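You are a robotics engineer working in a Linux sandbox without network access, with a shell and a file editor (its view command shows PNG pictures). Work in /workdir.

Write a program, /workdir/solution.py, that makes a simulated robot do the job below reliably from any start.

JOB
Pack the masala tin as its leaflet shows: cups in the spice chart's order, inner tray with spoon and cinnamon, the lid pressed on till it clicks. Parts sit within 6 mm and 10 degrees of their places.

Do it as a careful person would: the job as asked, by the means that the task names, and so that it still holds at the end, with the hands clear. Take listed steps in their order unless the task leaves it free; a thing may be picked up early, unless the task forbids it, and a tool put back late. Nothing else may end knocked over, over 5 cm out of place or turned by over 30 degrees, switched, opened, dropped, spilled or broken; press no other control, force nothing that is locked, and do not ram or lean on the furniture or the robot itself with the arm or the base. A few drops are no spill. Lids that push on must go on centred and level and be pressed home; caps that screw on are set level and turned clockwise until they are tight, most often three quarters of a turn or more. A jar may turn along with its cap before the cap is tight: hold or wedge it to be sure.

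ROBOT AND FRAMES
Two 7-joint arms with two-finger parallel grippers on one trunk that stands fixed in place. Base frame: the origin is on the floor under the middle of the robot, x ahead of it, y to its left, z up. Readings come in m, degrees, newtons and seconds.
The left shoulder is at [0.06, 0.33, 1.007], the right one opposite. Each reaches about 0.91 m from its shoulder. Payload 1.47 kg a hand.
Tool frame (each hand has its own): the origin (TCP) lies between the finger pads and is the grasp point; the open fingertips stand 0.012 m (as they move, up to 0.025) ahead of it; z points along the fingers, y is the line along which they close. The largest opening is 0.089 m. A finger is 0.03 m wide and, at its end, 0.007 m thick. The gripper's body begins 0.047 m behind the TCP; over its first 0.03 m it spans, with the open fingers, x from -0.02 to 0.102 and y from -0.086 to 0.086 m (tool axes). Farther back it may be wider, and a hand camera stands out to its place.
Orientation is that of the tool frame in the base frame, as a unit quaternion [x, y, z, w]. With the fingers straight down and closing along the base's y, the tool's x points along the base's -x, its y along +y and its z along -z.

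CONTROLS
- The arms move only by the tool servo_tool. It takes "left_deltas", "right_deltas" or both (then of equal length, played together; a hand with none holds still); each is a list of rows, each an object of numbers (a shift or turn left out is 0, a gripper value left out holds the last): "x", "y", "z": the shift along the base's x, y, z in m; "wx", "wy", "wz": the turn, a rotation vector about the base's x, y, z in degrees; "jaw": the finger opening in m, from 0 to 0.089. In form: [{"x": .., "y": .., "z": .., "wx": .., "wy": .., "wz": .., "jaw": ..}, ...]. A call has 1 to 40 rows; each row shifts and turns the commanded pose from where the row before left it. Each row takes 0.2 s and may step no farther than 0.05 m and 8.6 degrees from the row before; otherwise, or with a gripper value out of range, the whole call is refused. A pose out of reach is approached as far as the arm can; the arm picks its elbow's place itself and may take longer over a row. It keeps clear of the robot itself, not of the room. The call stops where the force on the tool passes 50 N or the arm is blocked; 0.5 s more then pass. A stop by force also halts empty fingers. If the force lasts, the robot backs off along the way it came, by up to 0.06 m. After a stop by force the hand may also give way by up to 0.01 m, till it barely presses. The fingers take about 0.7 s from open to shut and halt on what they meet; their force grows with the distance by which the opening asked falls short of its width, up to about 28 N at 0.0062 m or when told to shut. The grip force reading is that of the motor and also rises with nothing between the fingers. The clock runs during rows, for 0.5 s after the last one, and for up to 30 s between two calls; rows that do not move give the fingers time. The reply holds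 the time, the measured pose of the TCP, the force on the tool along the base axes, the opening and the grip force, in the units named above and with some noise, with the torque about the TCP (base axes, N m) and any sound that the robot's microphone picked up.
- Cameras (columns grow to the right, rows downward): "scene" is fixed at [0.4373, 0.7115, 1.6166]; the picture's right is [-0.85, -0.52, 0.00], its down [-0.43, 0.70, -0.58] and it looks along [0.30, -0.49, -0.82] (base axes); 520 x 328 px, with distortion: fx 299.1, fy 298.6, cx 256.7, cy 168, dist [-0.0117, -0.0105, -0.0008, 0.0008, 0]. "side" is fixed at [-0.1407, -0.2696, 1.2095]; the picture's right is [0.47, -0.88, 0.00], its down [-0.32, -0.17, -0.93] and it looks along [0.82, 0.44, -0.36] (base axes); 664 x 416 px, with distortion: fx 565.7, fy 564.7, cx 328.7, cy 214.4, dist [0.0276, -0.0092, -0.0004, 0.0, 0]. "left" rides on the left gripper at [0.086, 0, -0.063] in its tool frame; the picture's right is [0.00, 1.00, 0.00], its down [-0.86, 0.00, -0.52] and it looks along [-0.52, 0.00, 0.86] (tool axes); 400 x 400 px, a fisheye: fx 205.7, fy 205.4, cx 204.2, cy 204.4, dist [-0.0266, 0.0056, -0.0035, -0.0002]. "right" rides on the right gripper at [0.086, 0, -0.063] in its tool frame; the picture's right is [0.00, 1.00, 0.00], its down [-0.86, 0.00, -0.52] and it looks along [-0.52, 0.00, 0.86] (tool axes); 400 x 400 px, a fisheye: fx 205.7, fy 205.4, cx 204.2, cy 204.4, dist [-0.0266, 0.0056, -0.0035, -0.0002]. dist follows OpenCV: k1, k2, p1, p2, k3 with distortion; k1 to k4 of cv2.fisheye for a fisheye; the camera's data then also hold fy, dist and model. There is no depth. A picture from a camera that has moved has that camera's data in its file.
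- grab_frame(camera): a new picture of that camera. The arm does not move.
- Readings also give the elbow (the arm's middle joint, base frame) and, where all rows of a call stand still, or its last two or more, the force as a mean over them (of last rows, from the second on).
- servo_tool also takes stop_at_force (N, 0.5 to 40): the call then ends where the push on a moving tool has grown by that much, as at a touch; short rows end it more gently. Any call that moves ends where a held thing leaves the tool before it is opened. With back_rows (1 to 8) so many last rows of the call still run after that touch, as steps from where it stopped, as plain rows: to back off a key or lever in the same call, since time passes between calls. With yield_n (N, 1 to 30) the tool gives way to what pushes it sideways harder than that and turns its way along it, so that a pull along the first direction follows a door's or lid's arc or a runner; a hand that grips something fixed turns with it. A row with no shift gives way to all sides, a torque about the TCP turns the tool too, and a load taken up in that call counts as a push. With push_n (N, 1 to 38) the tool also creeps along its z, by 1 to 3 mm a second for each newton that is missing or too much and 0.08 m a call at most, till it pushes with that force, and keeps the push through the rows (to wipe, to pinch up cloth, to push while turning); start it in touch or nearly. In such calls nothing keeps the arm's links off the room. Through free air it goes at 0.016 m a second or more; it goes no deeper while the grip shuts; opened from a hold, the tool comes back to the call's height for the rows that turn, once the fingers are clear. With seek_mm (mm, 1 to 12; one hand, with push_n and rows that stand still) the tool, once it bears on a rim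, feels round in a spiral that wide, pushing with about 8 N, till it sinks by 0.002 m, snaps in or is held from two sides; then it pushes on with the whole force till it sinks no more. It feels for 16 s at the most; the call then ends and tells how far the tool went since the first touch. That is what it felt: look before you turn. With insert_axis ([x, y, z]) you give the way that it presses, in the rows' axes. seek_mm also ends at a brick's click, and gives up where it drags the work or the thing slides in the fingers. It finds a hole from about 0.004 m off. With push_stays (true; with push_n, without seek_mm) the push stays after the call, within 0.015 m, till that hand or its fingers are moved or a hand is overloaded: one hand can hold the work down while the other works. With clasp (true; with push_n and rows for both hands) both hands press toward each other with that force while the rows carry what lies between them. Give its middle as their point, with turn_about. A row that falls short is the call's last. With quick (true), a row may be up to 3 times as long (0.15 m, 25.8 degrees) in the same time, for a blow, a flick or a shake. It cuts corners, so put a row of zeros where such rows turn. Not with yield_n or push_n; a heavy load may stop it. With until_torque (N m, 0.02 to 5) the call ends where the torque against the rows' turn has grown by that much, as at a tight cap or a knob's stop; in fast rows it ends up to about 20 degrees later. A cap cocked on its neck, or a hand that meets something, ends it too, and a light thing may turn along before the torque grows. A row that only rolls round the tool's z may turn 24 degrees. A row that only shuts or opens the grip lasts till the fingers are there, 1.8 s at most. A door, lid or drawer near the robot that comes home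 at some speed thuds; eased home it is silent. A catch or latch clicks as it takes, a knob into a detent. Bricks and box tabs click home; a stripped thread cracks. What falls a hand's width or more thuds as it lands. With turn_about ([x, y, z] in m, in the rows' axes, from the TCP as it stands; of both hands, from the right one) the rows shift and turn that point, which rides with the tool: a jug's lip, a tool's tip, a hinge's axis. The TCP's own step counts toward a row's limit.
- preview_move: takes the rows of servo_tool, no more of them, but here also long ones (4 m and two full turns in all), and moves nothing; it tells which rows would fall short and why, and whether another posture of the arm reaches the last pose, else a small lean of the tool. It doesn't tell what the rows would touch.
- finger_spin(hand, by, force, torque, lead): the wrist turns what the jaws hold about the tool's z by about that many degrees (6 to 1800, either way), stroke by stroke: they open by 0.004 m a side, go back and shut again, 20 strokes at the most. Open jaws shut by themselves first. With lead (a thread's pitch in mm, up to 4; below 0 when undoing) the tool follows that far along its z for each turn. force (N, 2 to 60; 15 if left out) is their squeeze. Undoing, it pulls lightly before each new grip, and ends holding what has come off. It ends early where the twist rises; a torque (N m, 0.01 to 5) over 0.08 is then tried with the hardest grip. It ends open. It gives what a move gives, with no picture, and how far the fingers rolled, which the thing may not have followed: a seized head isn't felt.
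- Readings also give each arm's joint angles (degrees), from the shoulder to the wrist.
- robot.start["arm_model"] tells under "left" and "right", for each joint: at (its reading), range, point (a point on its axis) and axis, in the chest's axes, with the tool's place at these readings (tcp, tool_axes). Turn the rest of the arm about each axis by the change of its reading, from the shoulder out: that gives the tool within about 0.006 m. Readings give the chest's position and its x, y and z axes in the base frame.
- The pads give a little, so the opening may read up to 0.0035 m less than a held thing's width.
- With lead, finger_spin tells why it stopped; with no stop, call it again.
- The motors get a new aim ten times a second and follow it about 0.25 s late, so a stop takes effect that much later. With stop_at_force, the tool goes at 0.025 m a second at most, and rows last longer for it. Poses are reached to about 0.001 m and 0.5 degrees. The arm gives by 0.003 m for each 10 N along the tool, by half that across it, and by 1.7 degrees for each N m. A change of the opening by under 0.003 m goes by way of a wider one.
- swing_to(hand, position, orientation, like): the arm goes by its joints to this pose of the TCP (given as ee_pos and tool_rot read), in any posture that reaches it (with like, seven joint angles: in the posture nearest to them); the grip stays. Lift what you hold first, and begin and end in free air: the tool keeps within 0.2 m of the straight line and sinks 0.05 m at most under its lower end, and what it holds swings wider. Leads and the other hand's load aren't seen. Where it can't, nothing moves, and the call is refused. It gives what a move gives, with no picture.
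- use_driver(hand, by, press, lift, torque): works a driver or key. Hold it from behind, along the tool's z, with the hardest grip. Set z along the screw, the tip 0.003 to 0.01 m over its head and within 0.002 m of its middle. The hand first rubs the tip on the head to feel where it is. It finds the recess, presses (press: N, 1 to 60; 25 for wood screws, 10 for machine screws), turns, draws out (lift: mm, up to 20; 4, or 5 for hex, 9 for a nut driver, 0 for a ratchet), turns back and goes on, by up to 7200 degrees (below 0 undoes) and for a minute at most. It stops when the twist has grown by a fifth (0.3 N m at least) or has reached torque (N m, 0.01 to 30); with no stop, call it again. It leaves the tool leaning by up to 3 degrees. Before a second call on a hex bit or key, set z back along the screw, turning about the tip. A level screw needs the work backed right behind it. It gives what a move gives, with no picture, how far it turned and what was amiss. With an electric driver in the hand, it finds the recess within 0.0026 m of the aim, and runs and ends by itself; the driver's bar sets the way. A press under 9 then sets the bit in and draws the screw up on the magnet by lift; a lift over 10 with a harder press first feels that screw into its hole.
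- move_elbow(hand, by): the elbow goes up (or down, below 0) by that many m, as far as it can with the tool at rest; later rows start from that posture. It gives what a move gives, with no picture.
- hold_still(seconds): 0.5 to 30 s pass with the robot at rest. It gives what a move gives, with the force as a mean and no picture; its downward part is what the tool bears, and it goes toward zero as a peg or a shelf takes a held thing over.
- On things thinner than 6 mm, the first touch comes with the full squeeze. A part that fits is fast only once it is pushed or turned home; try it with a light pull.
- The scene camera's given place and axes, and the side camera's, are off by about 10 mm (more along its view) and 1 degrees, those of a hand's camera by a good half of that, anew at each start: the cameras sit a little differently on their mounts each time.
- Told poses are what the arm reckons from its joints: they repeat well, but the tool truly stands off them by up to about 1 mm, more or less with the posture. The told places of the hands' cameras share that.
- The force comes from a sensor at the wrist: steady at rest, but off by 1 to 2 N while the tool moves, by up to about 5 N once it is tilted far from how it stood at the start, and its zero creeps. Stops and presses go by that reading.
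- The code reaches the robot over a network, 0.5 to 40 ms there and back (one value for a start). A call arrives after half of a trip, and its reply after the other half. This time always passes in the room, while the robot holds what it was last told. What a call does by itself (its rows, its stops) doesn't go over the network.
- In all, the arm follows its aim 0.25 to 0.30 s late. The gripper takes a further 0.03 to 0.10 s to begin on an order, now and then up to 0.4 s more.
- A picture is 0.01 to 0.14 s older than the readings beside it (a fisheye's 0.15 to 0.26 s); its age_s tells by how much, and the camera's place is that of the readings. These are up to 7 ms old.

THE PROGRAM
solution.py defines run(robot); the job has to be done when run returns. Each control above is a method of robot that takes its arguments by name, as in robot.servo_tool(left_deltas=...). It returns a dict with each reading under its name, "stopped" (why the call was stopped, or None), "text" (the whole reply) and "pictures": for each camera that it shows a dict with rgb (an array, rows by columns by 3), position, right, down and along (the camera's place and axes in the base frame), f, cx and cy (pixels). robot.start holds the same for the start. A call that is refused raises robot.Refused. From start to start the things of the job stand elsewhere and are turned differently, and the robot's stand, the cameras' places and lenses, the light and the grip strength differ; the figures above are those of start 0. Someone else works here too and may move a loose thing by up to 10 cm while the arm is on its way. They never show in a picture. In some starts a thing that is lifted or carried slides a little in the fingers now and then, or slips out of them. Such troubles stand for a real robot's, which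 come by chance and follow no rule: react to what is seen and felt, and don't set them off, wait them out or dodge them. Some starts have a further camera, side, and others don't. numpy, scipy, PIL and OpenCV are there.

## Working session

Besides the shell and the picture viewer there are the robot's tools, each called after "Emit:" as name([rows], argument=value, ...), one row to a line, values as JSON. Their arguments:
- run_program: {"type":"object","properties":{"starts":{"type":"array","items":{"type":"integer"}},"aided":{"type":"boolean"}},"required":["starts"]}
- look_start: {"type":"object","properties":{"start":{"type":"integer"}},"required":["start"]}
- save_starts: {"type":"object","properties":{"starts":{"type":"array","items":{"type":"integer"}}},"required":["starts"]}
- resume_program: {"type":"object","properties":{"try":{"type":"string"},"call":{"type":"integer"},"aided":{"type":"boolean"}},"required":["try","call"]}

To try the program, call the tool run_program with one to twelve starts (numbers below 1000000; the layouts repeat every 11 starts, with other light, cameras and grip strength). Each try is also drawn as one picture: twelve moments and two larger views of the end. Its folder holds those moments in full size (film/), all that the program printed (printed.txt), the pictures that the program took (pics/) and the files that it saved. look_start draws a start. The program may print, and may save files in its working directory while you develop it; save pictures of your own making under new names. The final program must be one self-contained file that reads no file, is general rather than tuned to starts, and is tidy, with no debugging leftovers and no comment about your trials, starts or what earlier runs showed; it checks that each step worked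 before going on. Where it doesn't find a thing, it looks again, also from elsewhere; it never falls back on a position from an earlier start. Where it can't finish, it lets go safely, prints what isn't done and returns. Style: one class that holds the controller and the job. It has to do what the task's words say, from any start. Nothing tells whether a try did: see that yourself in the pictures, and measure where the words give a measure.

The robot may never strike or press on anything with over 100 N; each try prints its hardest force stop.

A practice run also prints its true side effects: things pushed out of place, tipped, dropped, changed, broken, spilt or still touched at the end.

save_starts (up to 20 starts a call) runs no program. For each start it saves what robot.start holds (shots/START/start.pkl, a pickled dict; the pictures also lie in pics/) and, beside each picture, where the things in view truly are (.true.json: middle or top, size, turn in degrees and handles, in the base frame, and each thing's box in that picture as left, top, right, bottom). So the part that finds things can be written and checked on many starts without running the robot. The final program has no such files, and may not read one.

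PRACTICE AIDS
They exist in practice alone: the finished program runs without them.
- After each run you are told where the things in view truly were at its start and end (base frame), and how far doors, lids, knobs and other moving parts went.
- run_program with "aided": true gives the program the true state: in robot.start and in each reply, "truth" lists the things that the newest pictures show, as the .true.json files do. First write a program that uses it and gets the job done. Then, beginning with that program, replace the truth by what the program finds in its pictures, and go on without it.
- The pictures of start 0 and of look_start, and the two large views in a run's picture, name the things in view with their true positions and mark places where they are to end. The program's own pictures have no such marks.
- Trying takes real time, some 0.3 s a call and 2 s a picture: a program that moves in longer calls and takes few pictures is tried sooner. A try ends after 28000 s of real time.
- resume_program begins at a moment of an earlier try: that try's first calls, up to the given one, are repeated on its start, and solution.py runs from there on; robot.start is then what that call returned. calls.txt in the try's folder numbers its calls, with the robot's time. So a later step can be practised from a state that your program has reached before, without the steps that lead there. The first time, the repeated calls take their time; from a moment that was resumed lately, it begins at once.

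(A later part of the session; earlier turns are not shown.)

Emit:
run_program(starts=[0,3,5,8,9,10], aided=true)

```text
start 0: the program ran to its end; ended at 524 s after 262 calls; force stops 0; side effects: none; picture: runs/014_start0/film.png
truly, at the start (base frame, m): masala tin middle [0.706, 0.155, 0.771], turned -97.0 degrees; salt cup middle [0.578, -0.148, 0.758], turned -80.0 degrees; turmeric cup middle [0.582, 0.409, 0.758], turned -75.0 degrees; mustard seed cup middle [0.595, 0.323, 0.758], turned -72.0 degrees; chilli powder cup middle [0.613, -0.006, 0.758], turned -87.0 degrees; cardamom cup middle [0.558, 0.54, 0.758], turned -63.0 degrees; clove cup middle [0.573, -0.233, 0.758], turned -73.0 degrees; coriander seed cup middle [0.735, 0.549, 0.758], turned -84.0 degrees; inner tray middle [0.758, 0.388, 0.749], turned -97.0 degrees; spice spoon middle [0.73, -0.221, 0.745], turned -116.0 degrees; cinnamon stick middle [0.598, -0.315, 0.746], turned -114.0 degrees; masala tin lid middle [0.772, -0.073, 0.759], turned -91.0 degrees
truly, at the end (base frame, m): masala tin middle [0.708, 0.154, 0.771], turned -97.0 degrees; salt cup middle [0.708, 0.154, 0.762], turned -49.0 degrees; turmeric cup middle [0.766, 0.154, 0.762], turned -81.0 degrees; mustard seed cup middle [0.733, 0.206, 0.762], turned -13.0 degrees; chilli powder cup middle [0.678, 0.204, 0.762], turned -115.0 degrees; cardamom cup middle [0.649, 0.155, 0.762], turned -85.0 degrees; clove cup middle [0.678, 0.105, 0.762], turned 36.0 degrees; coriander seed cup middle [0.736, 0.104, 0.762], turned -165.0 degrees; inner tray middle [0.709, 0.154, 0.789], turned -89.0 degrees; spice spoon middle [0.709, 0.196, 0.788], turned -89.0 degrees; cinnamon stick middle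 [0.708, 0.112, 0.789], turned -89.0 degrees; masala tin lid middle [0.708, 0.154, 0.81], turned -76.0 degrees
Taking it up anew: the spoon lies otherwise than planned for.
The tin is packed and its lid has clicked.

start 3: the program ran to its end; ended at 550 s after 271 calls; force stops 0; side effects: none; picture: runs/014_start3/film.png
truly, at the start (base frame, m): masala tin middle [0.747, 0.14, 0.771], turned -101.0 degrees; salt cup middle [0.585, -0.143, 0.758], turned -104.0 degrees; turmeric cup middle [0.595, 0.422, 0.758], turned -109.0 degrees; mustard seed cup middle [0.579, 0.222, 0.758], turned -99.0 degrees; chilli powder cup middle [0.614, -0.034, 0.758], turned -91.0 degrees; cardamom cup middle [0.576, 0.519, 0.758], turned -90.0 degrees; clove cup middle [0.614, -0.267, 0.758], turned -58.0 degrees; coriander seed cup middle [0.813, 0.497, 0.758], turned -103.0 degrees; inner tray middle [0.768, 0.353, 0.749], turned -93.0 degrees; spice spoon middle [0.747, -0.223, 0.745], turned -82.0 degrees; cinnamon stick middle [0.723, -0.324, 0.746], turned -84.0 degrees; masala tin lid middle [0.785, -0.088, 0.759], turned -90.0 degrees
truly, at the end (base frame, m): masala tin middle [0.747, 0.14, 0.771], turned -101.0 degrees; salt cup middle [0.747, 0.139, 0.762], turned -80.0 degrees; turmeric cup middle [0.804, 0.14, 0.762], turned -118.0 degrees; mustard seed cup middle [0.775, 0.19, 0.762], turned -30.0 degrees; chilli powder cup middle [0.717, 0.19, 0.762], turned -118.0 degrees; cardamom cup middle [0.689, 0.14, 0.762], turned -108.0 degrees; clove cup middle [0.717, 0.09, 0.762], turned 21.0 degrees; coriander seed cup middle [0.775, 0.09, 0.762], turned -172.0 degrees; inner tray middle [0.746, 0.141, 0.789], turned -91.0 degrees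; spice spoon middle [0.747, 0.182, 0.788], turned -91.0 degrees; cinnamon stick middle [0.743, 0.099, 0.789], turned -91.0 degrees; masala tin lid middle [0.747, 0.14, 0.81], turned -55.0 degrees; masala leaflet middle [0.991, 0.35, 0.873], turned -88.0 degrees
Taking it up anew: the clove slipped out of the fingers.
The tin is packed and its lid has clicked.

start 5: the program ran to its end; ended at 537 s after 275 calls; force stops 0; side effects: none; picture: runs/014_start5/film.png
truly, at the start (base frame, m): masala tin middle [0.728, 0.147, 0.771], turned -81.0 degrees; salt cup middle [0.563, -0.144, 0.758], turned -102.0 degrees; turmeric cup middle [0.597, 0.422, 0.758], turned -90.0 degrees; mustard seed cup middle [0.567, 0.228, 0.758], turned -88.0 degrees; chilli powder cup middle [0.593, -0.065, 0.758], turned -89.0 degrees; cardamom cup middle [0.59, 0.556, 0.758], turned -65.0 degrees; clove cup middle [0.577, -0.232, 0.758], turned -89.0 degrees; coriander seed cup middle [0.766, 0.575, 0.758], turned -75.0 degrees; inner tray middle [0.771, 0.376, 0.749], turned -79.0 degrees; spice spoon middle [0.741, -0.218, 0.745], turned -93.0 degrees; cinnamon stick middle [0.688, -0.329, 0.746], turned -86.0 degrees; masala tin lid middle [0.747, -0.075, 0.759], turned -83.0 degrees
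truly, at the end (base frame, m): masala tin middle [0.729, 0.147, 0.771], turned -81.0 degrees; salt cup middle [0.729, 0.147, 0.762], turned -76.0 degrees; turmeric cup middle [0.787, 0.15, 0.762], turned -104.0 degrees; mustard seed cup middle [0.755, 0.197, 0.762], turned -9.0 degrees; chilli powder cup middle [0.699, 0.197, 0.762], turned -112.0 degrees; cardamom cup middle [0.67, 0.148, 0.762], turned -89.0 degrees; clove cup middle [0.698, 0.099, 0.762], turned 25.0 degrees; coriander seed cup middle [0.758, 0.097, 0.762], turned -156.0 degrees; inner tray middle [0.729, 0.149, 0.789], turned -89.0 degrees; spice spoon middle [0.73, 0.19, 0.788], turned -88.0 degrees; cinnamon stick middle [0.727, 0.107, 0.789], turned -89.0 degrees; masala tin lid middle [0.729, 0.147, 0.81], turned -68.0 degrees
Taking it up anew: the tin is not where it was.
The tin is packed and its lid has clicked.

start 8: the program ran to its end; ended at 479 s after 237 calls; force stops 0; side effects: none; picture: runs/014_start8/film.png
truly, at the start (base frame, m): masala tin middle [0.697, 0.125, 0.771], turned -96.0 degrees; salt cup middle [0.551, -0.108, 0.758], turned -96.0 degrees; turmeric cup middle [0.558, 0.412, 0.758], turned -105.0 degrees; mustard seed cup middle [0.598, 0.275, 0.758], turned -60.0 degrees; chilli powder cup middle [0.596, -0.022, 0.758], turned -87.0 degrees; cardamom cup middle [0.585, 0.52, 0.758], turned -89.0 degrees; clove cup middle [0.561, -0.188, 0.758], turned -80.0 degrees; coriander seed cup middle [0.705, 0.552, 0.758], turned -66.0 degrees; inner tray middle [0.78, 0.333, 0.749], turned -91.0 degrees; spice spoon middle [0.831, -0.236, 0.745], turned -54.0 degrees; cinnamon stick middle [0.689, -0.297, 0.746], turned -123.0 degrees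; masala tin lid middle [0.74, -0.088, 0.759], turned -93.0 degrees
truly, at the end (base frame, m): masala tin middle [0.697, 0.125, 0.771], turned -95.0 degrees; salt cup middle [0.695, 0.125, 0.762], turned -73.0 degrees; turmeric cup middle [0.754, 0.125, 0.762], turned -110.0 degrees; mustard seed cup middle [0.726, 0.176, 0.762], turned 6.0 degrees; chilli powder cup middle [0.668, 0.175, 0.762], turned -114.0 degrees; cardamom cup middle [0.638, 0.126, 0.762], turned -108.0 degrees; clove cup middle [0.669, 0.076, 0.762], turned 25.0 degrees; coriander seed cup middle [0.725, 0.075, 0.762], turned -143.0 degrees; inner tray middle [0.697, 0.126, 0.789], turned -90.0 degrees; spice spoon middle [0.696, 0.169, 0.788], turned -90.0 degrees; cinnamon stick middle [0.695, 0.085, 0.789], turned -90.0 degrees; masala tin lid middle [0.697, 0.125, 0.81], turned -79.0 degrees; masala leaflet middle [0.989, 0.341, 0.873], turned -88.0 degrees
The tin is packed and its lid has clicked.

start 9: the program ran to its end; ended at 559 s after 284 calls; force stops 0; side effects: none; picture: runs/014_start9/film.png
truly, at the start (base frame, m): masala tin middle [0.732, 0.152, 0.771], turned -80.0 degrees; salt cup middle [0.592, -0.129, 0.758], turned -96.0 degrees; turmeric cup middle [0.588, 0.424, 0.758], turned -111.0 degrees; mustard seed cup middle [0.578, 0.282, 0.758], turned -96.0 degrees; chilli powder cup middle [0.573, -0.011, 0.758], turned -74.0 degrees; cardamom cup middle [0.579, 0.548, 0.758], turned -123.0 degrees; clove cup middle [0.621, -0.241, 0.758], turned -94.0 degrees; coriander seed cup middle [0.685, 0.52, 0.758], turned -72.0 degrees; inner tray middle [0.733, 0.359, 0.749], turned -90.0 degrees; spice spoon middle [0.752, -0.228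, 0.745], turned -79.0 degrees; cinnamon stick middle [0.721, -0.296, 0.746], turned -85.0 degrees; masala tin lid middle [0.783, -0.085, 0.759], turned -96.0 degrees
truly, at the end (base frame, m): masala tin middle [0.731, 0.151, 0.771], turned -80.0 degrees; salt cup middle [0.728, 0.15, 0.762], turned -71.0 degrees; turmeric cup middle [0.788, 0.15, 0.762], turned -118.0 degrees; mustard seed cup middle [0.759, 0.202, 0.762], turned -31.0 degrees; chilli powder cup middle [0.701, 0.201, 0.762], turned -99.0 degrees; cardamom cup middle [0.673, 0.152, 0.762], turned -142.0 degrees; clove cup middle [0.703, 0.101, 0.762], turned 24.0 degrees; coriander seed cup middle [0.759, 0.099, 0.762], turned -148.0 degrees; inner tray middle [0.731, 0.151, 0.789], turned -90.0 degrees; spice spoon middle [0.731, 0.192, 0.788], turned -90.0 degrees; cinnamon stick middle [0.729, 0.108, 0.789], turned -90.0 degrees; masala tin lid middle [0.731, 0.151, 0.81], turned -69.0 degrees
Taking it up anew: the fingers missed the spoon.
The tin is packed and its lid has clicked.

start 10: the program ran to its end; ended at 457 s after 242 calls; force stops 0; side effects: none; picture: runs/014_start10/film.png
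truly, at the start (base frame, m): masala tin middle [0.735, 0.16, 0.771], turned -104.0 degrees; salt cup middle [0.558, -0.11, 0.758], turned -99.0 degrees; turmeric cup middle [0.591, 0.4, 0.758], turned -102.0 degrees; mustard seed cup middle [0.57, 0.3, 0.758], turned -84.0 degrees; chilli powder cup middle [0.566, 0.063, 0.758], turned -93.0 degrees; cardamom cup middle [0.573, 0.515, 0.758], turned -94.0 degrees; clove cup middle [0.548, -0.218, 0.758], turned -87.0 degrees; coriander seed cup middle [0.779, 0.538, 0.758], turned -92.0 degrees; inner tray middle [0.754, 0.387, 0.749], turned -81.0 degrees; spice spoon middle [0.725, -0.226, 0.745], turned -60.0 degrees; cinnamon stick middle [0.576, -0.307, 0.746], turned -90.0 degrees; masala tin lid middle [0.77, -0.076, 0.759], turned -88.0 degrees
truly, at the end (base frame, m): masala tin middle [0.801, 0.153, 0.771], turned -103.0 degrees; salt cup middle [0.558, -0.11, 0.758], turned -99.0 degrees; turmeric cup middle [0.591, 0.4, 0.758], turned -102.0 degrees; mustard seed cup middle [0.621, 0.259, 0.758], turned -44.0 degrees; chilli powder cup middle [0.771, 0.202, 0.762], turned -127.0 degrees; cardamom cup middle [0.573, 0.515, 0.758], turned -94.0 degrees; clove cup middle [0.548, -0.218, 0.758], turned -87.0 degrees; coriander seed cup middle [0.779, 0.538, 0.758], turned -92.0 degrees; inner tray middle [0.754, 0.387, 0.749], turned -81.0 degrees; spice spoon middle [0.725, -0.226, 0.745], turned -60.0 degrees; cinnamon stick middle [0.576, -0.307, 0.746], turned -90.0 degrees; masala tin lid middle [0.77, -0.076, 0.759], turned -88.0 degrees; masala leaflet middle [0.991, 0.324, 0.873], turned -85.0 degrees
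Taking it up anew: the place of the chilli is out of reach.
Taking it up anew: the mustard slipped out of the fingers.
Taking it up anew: the mustard slipped out of the fingers.
Stopped: the mustard cannot be brought to its place. Not in place: mustard, turmeric, salt, coriander, clove, cardamom, tray, cinnamon, spoon, lid.
```

```bash
cd /workdir && cut -c1-190 runs/014_start10/log.txt | head -30; echo; grep -B8 -A6 '!!' runs/014_start5/log.txt | cut -c1-190; echo; grep -B4 -A8 '!!' runs/014_start9/log.txt | cut -c1-190; grep -h CHECK runs/014_start[03589]/log.txt | awk '{print}' | cut -d' ' -f4- | cut -c1-130
```

```text
[22 t36] SURVEY {'left': [-4.6, -5.7, -1.8, -0.3, 0.2, 0.4], 'right': [-1.0, 5.8, 4.3, 0.5, -0.3, 0.2]} missing [] []
[22 t36] SEARCH tin
[25 t57] PICK chilli left yaw -28 tilt 0 room 33  [0.565, 0.064]
[27 t59]   ~moved tin [0.735, 0.16, 0.771] -> [0.802, 0.152, 0.771] yaw -104.0 -103.0 tilt 0
[34 t72]   hold chilli #11 applied [ 0.   0.  -0.2] true [ 1.  -1.4 -0.2] 0 gap 0.0545
[36 t74]   hold chilli #12 applied [-0.1  0.  -0.2] true [ 0.5 -1.1 -0.3] 0 gap 0.0545
[36 t74] !! the place of the chilli is out of reach
[36 t74] PUTDOWN
[38 t76]   stop row 22 (left hand): F was asked; the commanded pose now lies /22  [0.6414, 0.1792, 0.788] [-0.1, 0.0, 0.3] gap 0.0545 foot 0.7401
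[42 t86] PICK chilli left yaw -15 tilt 10 room 42  [0.641, 0.179]
[51 t99]   hold chilli #15 applied [-0.2  0.  -0.2] true [ 0.1 -0.7 -0.6] 0 gap 0.0545
[59 t115] CHECK chilli #16  s0.96 [ 0.1 -1.4] yaw 0 aimed [0. 0.] true [-1.3 -0.8] 0.762 0 -37.0 tinerr [-0.6  0.6]
[59 t115] PICK mustard left yaw -3 tilt 0 room 22  [0.57, 0.301]
[65 t124]   stop row 9 (left hand): the held thing left the tool; the command /9  [0.5704, 0.2998, 0.863] [0.0, 0.1, -0.2] gap 0.0 foot 0.8155
[66 t128] !! the mustard slipped out of the fingers
[66 t128] SEARCH mustard
[68 t130] PICK mustard left yaw -3 tilt 0 room 23  [0.57, 0.3]
[74 t140] PUTDOWN
[76 t142]   stop row 21 (left hand): F was asked; the commanded pose now lies /22  [0.6205, 0.3, 0.7877] [0.4, -0.1, 0.3] gap 0.0556 foot 0.7402
[78 t150] PICK mustard left yaw -3 tilt 0 room 27  [0.621, 0.3]
[80 t151]   ~moved mustard [0.571, 0.3, 0.758] -> [0.62, 0.299, 0.758] yaw -58.0 -58.0 tilt 0
[84 t160] PUTDOWN
[86 t161]   stop row 22 (left hand): F was asked; the commanded pose now lies /22  [0.6205, 0.3002, 0.7872] [0.4, -0.2, 0.3] gap 0.0556 foot 0.7397
[88 t169] PICK mustard left yaw -3 tilt 0 room 27  [0.621, 0.3]
[94 t179] PUTDOWN
[96 t180]   stop row 22 (left hand): F was asked; the commanded pose now lies /22  [0.6203, 0.2999, 0.7873] [0.4, 0.0, 0.3] gap 0.0556 foot 0.7398
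[98 t188] PICK mustard left yaw -3 tilt 0 room 27  [0.62, 0.3]
[104 t198] PUTDOWN
[106 t199]   stop row 22 (left hand): F was asked; the commanded pose now lies /22  [0.6201, 0.3, 0.7874] [-0.3, 0.1, 0.8] gap 0.0556 foot 0.7399
[108 t207] PICK mustard left yaw -3 tilt 0 room 27  [0.62, 0.3]

[146 t291]   hold cardamom #30 applied [ 0.2 -0.  -0. ] true [ 1.9  0.7 -1.3] 0 gap 0.0557
[154 t303] CHECK cardamom #31  s0.97 [-0.4  0.9] yaw 0 aimed [-0.8  1.3] true [-1.5  1. ] 0.762 0 1.0 tinerr [-1.8 -0.8]
[154 t303] PICK tray left yaw 10 tilt 2 room 78  [0.77, 0.376]
[165 t324]   hold tray #33 applied [ 0.5 -0.   0.6] true [2.4 1.8 0.9] 0 gap 0.0177
[167 t325]   hold tray #34 applied [ 0.1 -0.   0.3] true [1.9 1.8 0.3] 0 gap 0.0177
[169 t327]   hold tray #35 applied [-0.1  0.   0.3] true [1.9 1.2 0.5] 0 gap 0.0177
[171 t330]   hold tray #36 applied [0.1 0.  0.1] true [1.5 1.2 0.1] 1 gap 0.0177
[173 t332]   hold tray #37 applied [ 0. -0.  0.] true [ 1.9  0.9 -0.3] 0 gap 0.0177
[173 t332] !! the tin is not where it was
[173 t332] PUTDOWN
[175 t335]   stop row 22 (left hand): F was asked; the commanded pose now lies /22  [0.6191, 0.3195, 0.7698] [0.2, -0.4, 0.4] gap 0.0177 foot 0.7400
[179 t345] SEARCH tin
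[181 t347] PICK tray left yaw 0 tilt 0 room 42  [0.621, 0.32]
[192 t365]   hold tray #41 applied [-0.  0.  0.] true [ 1.8  1.5 -0.3] 0 gap 0.0177
[194 t366]   hold tray #42 applied [ 0.  -0.  -0.1] true [ 1.9  1.1 -1.2] 0 gap 0.0177

[226 t435] PUTDOWN
[228 t439]   stop row 22 (right hand): F was asked; the commanded pose now lie /22  [0.6154, 0.0003, 0.766] [0.8, 0.2, 0.9] gap 0.012 foot 0.7395
[230 t447] PICK spoon left yaw 0 tilt 0 room 20  [0.62, 0.0]
[233 t453]   ~moved spoon [0.752, -0.228, 0.745] -> [0.621, 0.001, 0.745] yaw -79.0 -90.0 tilt 0
[237 t463] !! the fingers missed the spoon
[237 t463] SEARCH spoon
[240 t467]   ~moved spoon [0.621, 0.001, 0.745] -> [0.576, -0.075, 0.745] yaw -90.0 -92.0 tilt 0
[240 t467] PICK spoon left yaw -4 tilt 0 room 36  [0.576, -0.075]
[250 t486]   stop row 19 (left hand): F was asked; the commanded pose now lies /20  [0.724, 0.1924, 0.8098] [0.0, 0.8, 1.2] gap 0.012 foot 0.7833
[256 t497] CHECK spoon #49  s0.94 [ 0.2 -0.3] yaw 1 true [-0.2 -0.3] 0.788 0 0.0 tinerr [-1.  -1.1]
[256 t497] PICK lid right yaw 19 tilt 14 room 86  [0.784, -0.085]
[263 t514] PUTDOWN
[265 t516]   stop row 22 (right hand): F was asked; the commanded pose now lie /22  [0.6157, -0.0228, 0.7899] [0.2, 0.2, 0.1] gap 0.0299 foot 0.7407
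chilli #12  s0.96 [-0.1 -0.7] yaw 0 aimed [0. 0.] true [-1.2  0.2] 0.762 0 -25.0 tinerr [-1.6  0.9]
mustard #15  s0.98 [-4.3  2.5] yaw 0 aimed [0. 0.] true [-4.8  3.2] 0.762 0 78.0 tinerr [-1.4  0.8]
mustard #16  s0.98 [-3.9  1.9] yaw 0 aimed [ 3. -3.] true [-3.8  2.2] 0.762 0 77.0 tinerr [-1.7  0.7]
mustard #17  s0.98 [-4.3  1.6] yaw 0 aimed [ 3. -3.] true [-4.8  2.2] 0.762 0 77.0 tinerr [-1.7  0.8]
mustard #18  s0.99 [-4.2  1.3] yaw 0 aimed [ 3. -3.] true [-3.8  2.2] 0.762 0 77.0 tinerr [-1.8  0.8]
turmeric #21  s0.98 [-1.2 -0.1] yaw 0 aimed [0. 0.] true [-0.5  0. ] 0.762 0 9.0 tinerr [-1.6  0.9]
salt #24  s0.67 [-1.1  0.3] yaw 0 aimed [-0.8  0. ] true [-1.  0.] 0.762 0 41.0 tinerr [-1.7  1.2]
coriander #27  s0.89 [-1.7  0.4] yaw 0 aimed [0. 0.] true [-1.8 -0.2] 0.762 0 -75.0 tinerr [-1.7  0.7]
clove #31  s0.95 [-0.9  1.2] yaw 0 aimed [-1.  0.] true [-1.2 -0.2] 0.762 0 126.0 tinerr [-1.4  1.1]
cardamom #34  s0.93 [-0.7  1.5] yaw 0 aimed [-0.8  0.5] true [-1.5  1. ] 0.762 0 5.0 tinerr [-1.6  1.1]
tray #39  s0.93 [0.1 0.1] yaw 1 true [0. 0.] 0.789 0 1.0 tinerr [-0.9  0.8]
cinnamon #43  s0.98 [-0.6 -0.2] yaw 1 true [-1.1  0.1] 0.789 0 1.0 tinerr [-1.2  1. ]
spoon #47  s0.93 [2.  0.2] yaw 2 true [1.4 0.1] 0.788 0 1.0 tinerr [-1.  1.]
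chilli #12  s0.97 [ 0.2 -0.9] yaw 0 aimed [0. 0.] true [-1.3 -0.8] 0.762 0 -28.0 tinerr [-0.9  0. ]
mustard #15  s0.97 [-0.9  0.7] yaw 0 aimed [0. 0.] true [-1.8  0.2] 0.762 0 60.0 tinerr [-1.1 -0.5]
turmeric #18  s0.95 [-0.6 -0.5] yaw 0 aimed [0. 0.] true [-0.5 -1. ] 0.762 0 -28.0 tinerr [-0.8 -0. ]
salt #21  s0.76 [-0.4 -0.4] yaw 0 aimed [0. 0.] true [ 0. -1.] 0.762 0 10.0 tinerr [-0.9 -0. ]
coriander #24  s0.80 [-0.6  0.1] yaw 0 aimed [0. 0.] true [-0.8 -1.2] 0.762 0 -82.0 tinerr [-0.5 -0.4]
clove #30  s0.96 [-0.6  0.2] yaw 0 aimed [0. 0.] true [-1.3 -0.2] 0.762 0 111.0 tinerr [-0.8 -0. ]
cardamom #33  s0.92 [0.7 0.1] yaw 0 aimed [0. 0.] true [-0.5  0. ] 0.762 0 -18.0 tinerr [-0.7  0. ]
tray #36  s0.96 [ 0.5 -0.1] yaw -1 true [0. 0.] 0.789 0 -1.0 tinerr [-0.7 -0.7]
cinnamon #40  s0.96 [-0.4 -0.7] yaw -1 true [-1.8  0.2] 0.789 0 -1.0 tinerr [-0.5 -0.2]
spoon #44  s0.93 [ 1.9 -0.5] yaw -0 true [-0.  -0.7] 0.788 0 -1.0 tinerr [-0.9 -0. ]
chilli #12  s0.97 [-0.  -0.5] yaw 0 aimed [0. 0.] true [-1.3  0.2] 0.762 0 -22.0 tinerr [-1.8 -0.6]
mustard #15  s0.99 [-2.7 -0.2] yaw 0 aimed [0. 0.] true [-2.8  0.2] 0.762 0 81.0 tinerr [-1.7 -0.7]
turmeric #18  s0.97 [-0.1  1.9] yaw 0 aimed [0. 0.] true [-0.5  2. ] 0.762 0 -14.0 tinerr [-1.9 -0.8]
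salt #21  s0.65 [-0.5  0.1] yaw 0 aimed [-0.2  0. ] true [0. 0.] 0.762 0 14.0 tinerr [-1.8 -0.9]
coriander #24  s0.89 [0.2 0.8] yaw 0 aimed [0. 0.] true [0.2 0.8] 0.762 0 -66.0 tinerr [-2.1 -0.8]
clove #28  s0.96 [-1.5  1.7] yaw 0 aimed [0. 0.] true [-2.3  1.8] 0.762 0 115.0 tinerr [-1.8 -0.8]
cardamom #31  s0.97 [-0.4  0.9] yaw 0 aimed [-0.8  1.3] true [-1.5  1. ] 0.762 0 1.0 tinerr [-1.8 -0.8]
tray #44  s0.97 [0.4 0.3] yaw 0 true [0. 0.] 0.789 0 0.0 tinerr [-1.4 -1.1]
cinnamon #48  s0.97 [-1.5 -0.3] yaw 2 true [-2.8 -0.1] 0.789 0 2.0 tinerr [-1.7 -1.2]
spoon #52  s0.93 [ 2.8 -0.2] yaw 4 true [1.4 0.2] 0.788 0 2.0 tinerr [-1.8 -0.7]
chilli #12  s0.99 [1.6 0.2] yaw 0 aimed [0. 0.] true [0.8 0.2] 0.762 0 -24.0 tinerr [-0.5  0.5]
mustard #15  s0.99 [1.2 1.3] yaw 0 aimed [1. 0.] true [1.2 1.2] 0.762 0 95.0 tinerr [-0.7  0.1]
turmeric #18  s0.96 [-0.9  1.1] yaw 0 aimed [0. 0.] true [-0.5  0. ] 0.762 0 -20.0 tinerr [-0.9 -0. ]
salt #21  s0.77 [-2.1  0.4] yaw 0 aimed [-0.2 -0.3] true [-1.  0.] 0.762 0 17.0 tinerr [-0.9 -0.1]
coriander #24  s0.87 [-0.7  0.9] yaw 0 aimed [0. 0.] true [-0.8 -0.2] 0.762 0 -53.0 tinerr [-0.6 -0.1]
clove #28  s0.98 [1.2 1.6] yaw 0 aimed [-0.2  0. ] true [0.8 0.8] 0.762 0 115.0 tinerr [-0.6  0.1]
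cardamom #31  s0.95 [-0.1  1.7] yaw 0 aimed [-1.  0.] true [-0.5  1. ] 0.762 0 -18.0 tinerr [-0.1 -0.1]
tray #34  s0.98 [0.5 0.9] yaw 0 true [1. 0.] 0.789 0 0.0 tinerr [-0.2 -0.2]
cinnamon #38  s0.96 [-0.3  0. ] yaw -0 true [-0.8 -0.6] 0.789 0 0.0 tinerr [-0.  0.]
spoon #42  s0.94 [-0.   0.3] yaw 1 true [-0.4  0.6] 0.788 0 0.0 tinerr [-0.4  0.7]
chilli #12  s0.98 [ 0.2 -1.8] yaw 0 aimed [0. 0.] true [-1.3 -0.8] 0.762 0 -9.0 tinerr [-0.9 -0.8]
mustard #15  s0.99 [-0.6  0.1] yaw 0 aimed [0. 0.] true [-0.8  0.2] 0.762 0 59.0 tinerr [-1.3 -1. ]
turmeric #18  s0.99 [-1.6 -1. ] yaw 0 aimed [0. 0.] true [-0.5 -1. ] 0.762 0 -28.0 tinerr [-1.4 -1. ]
salt #21  s0.65 [-3.4 -1.8] yaw 0 aimed [-1.  -1.3] true [-2. -2.] 0.762 0 20.0 tinerr [-0.7 -1.3]
coriander #24  s0.94 [-1.5 -2.2] yaw 0 aimed [-0.5 -1. ] true [-0.8 -3.2] 0.762 0 -58.0 tinerr [-1.1 -1. ]
salt #25  s0.62 [-4.8 -2. ] yaw 0 aimed [3. 3.] true [-3. -3.] 0.762 0 19.0 tinerr [-1.3 -1.2]
salt #26  s0.65 [-4.3 -2.7] yaw 0 aimed [3. 3.] true [-3. -3.] 0.762 0 18.0 tinerr [-1.4 -1. ]
salt #27 lost s0.65 [-4.3 -2.7] yaw 0 aimed [3. 3.] true [-5. -3.] 0.762 0 18.0 tinerr [-1.5 -1.2]
clove #33  s0.98 [ 0.6 -0.7] yaw 0 aimed [-0.8 -1.5] true [-0.3 -1.2] 0.762 0 114.0 tinerr [-1.3 -1. ]
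cardamom #36  s0.94 [-0.5  0.3] yaw 0 aimed [-2.2  0. ] true [-1.5  0. ] 0.762 0 -52.0 tinerr [-1.2 -0.9]
tray #39  s0.94 [ 0.3 -0.4] yaw 0 true [ 0. -1.] 0.789 0 0.0 tinerr [-1.9 -0.5]
cinnamon #43  s0.97 [-1.4 -0.9] yaw -0 true [-2.  -1.5] 0.789 0 0.0 tinerr [-2.  -1.2]
spoon #49  s0.94 [ 0.2 -0.3] yaw 1 true [-0.2 -0.3] 0.788 0 0.0 tinerr [-1.  -1.1]
```

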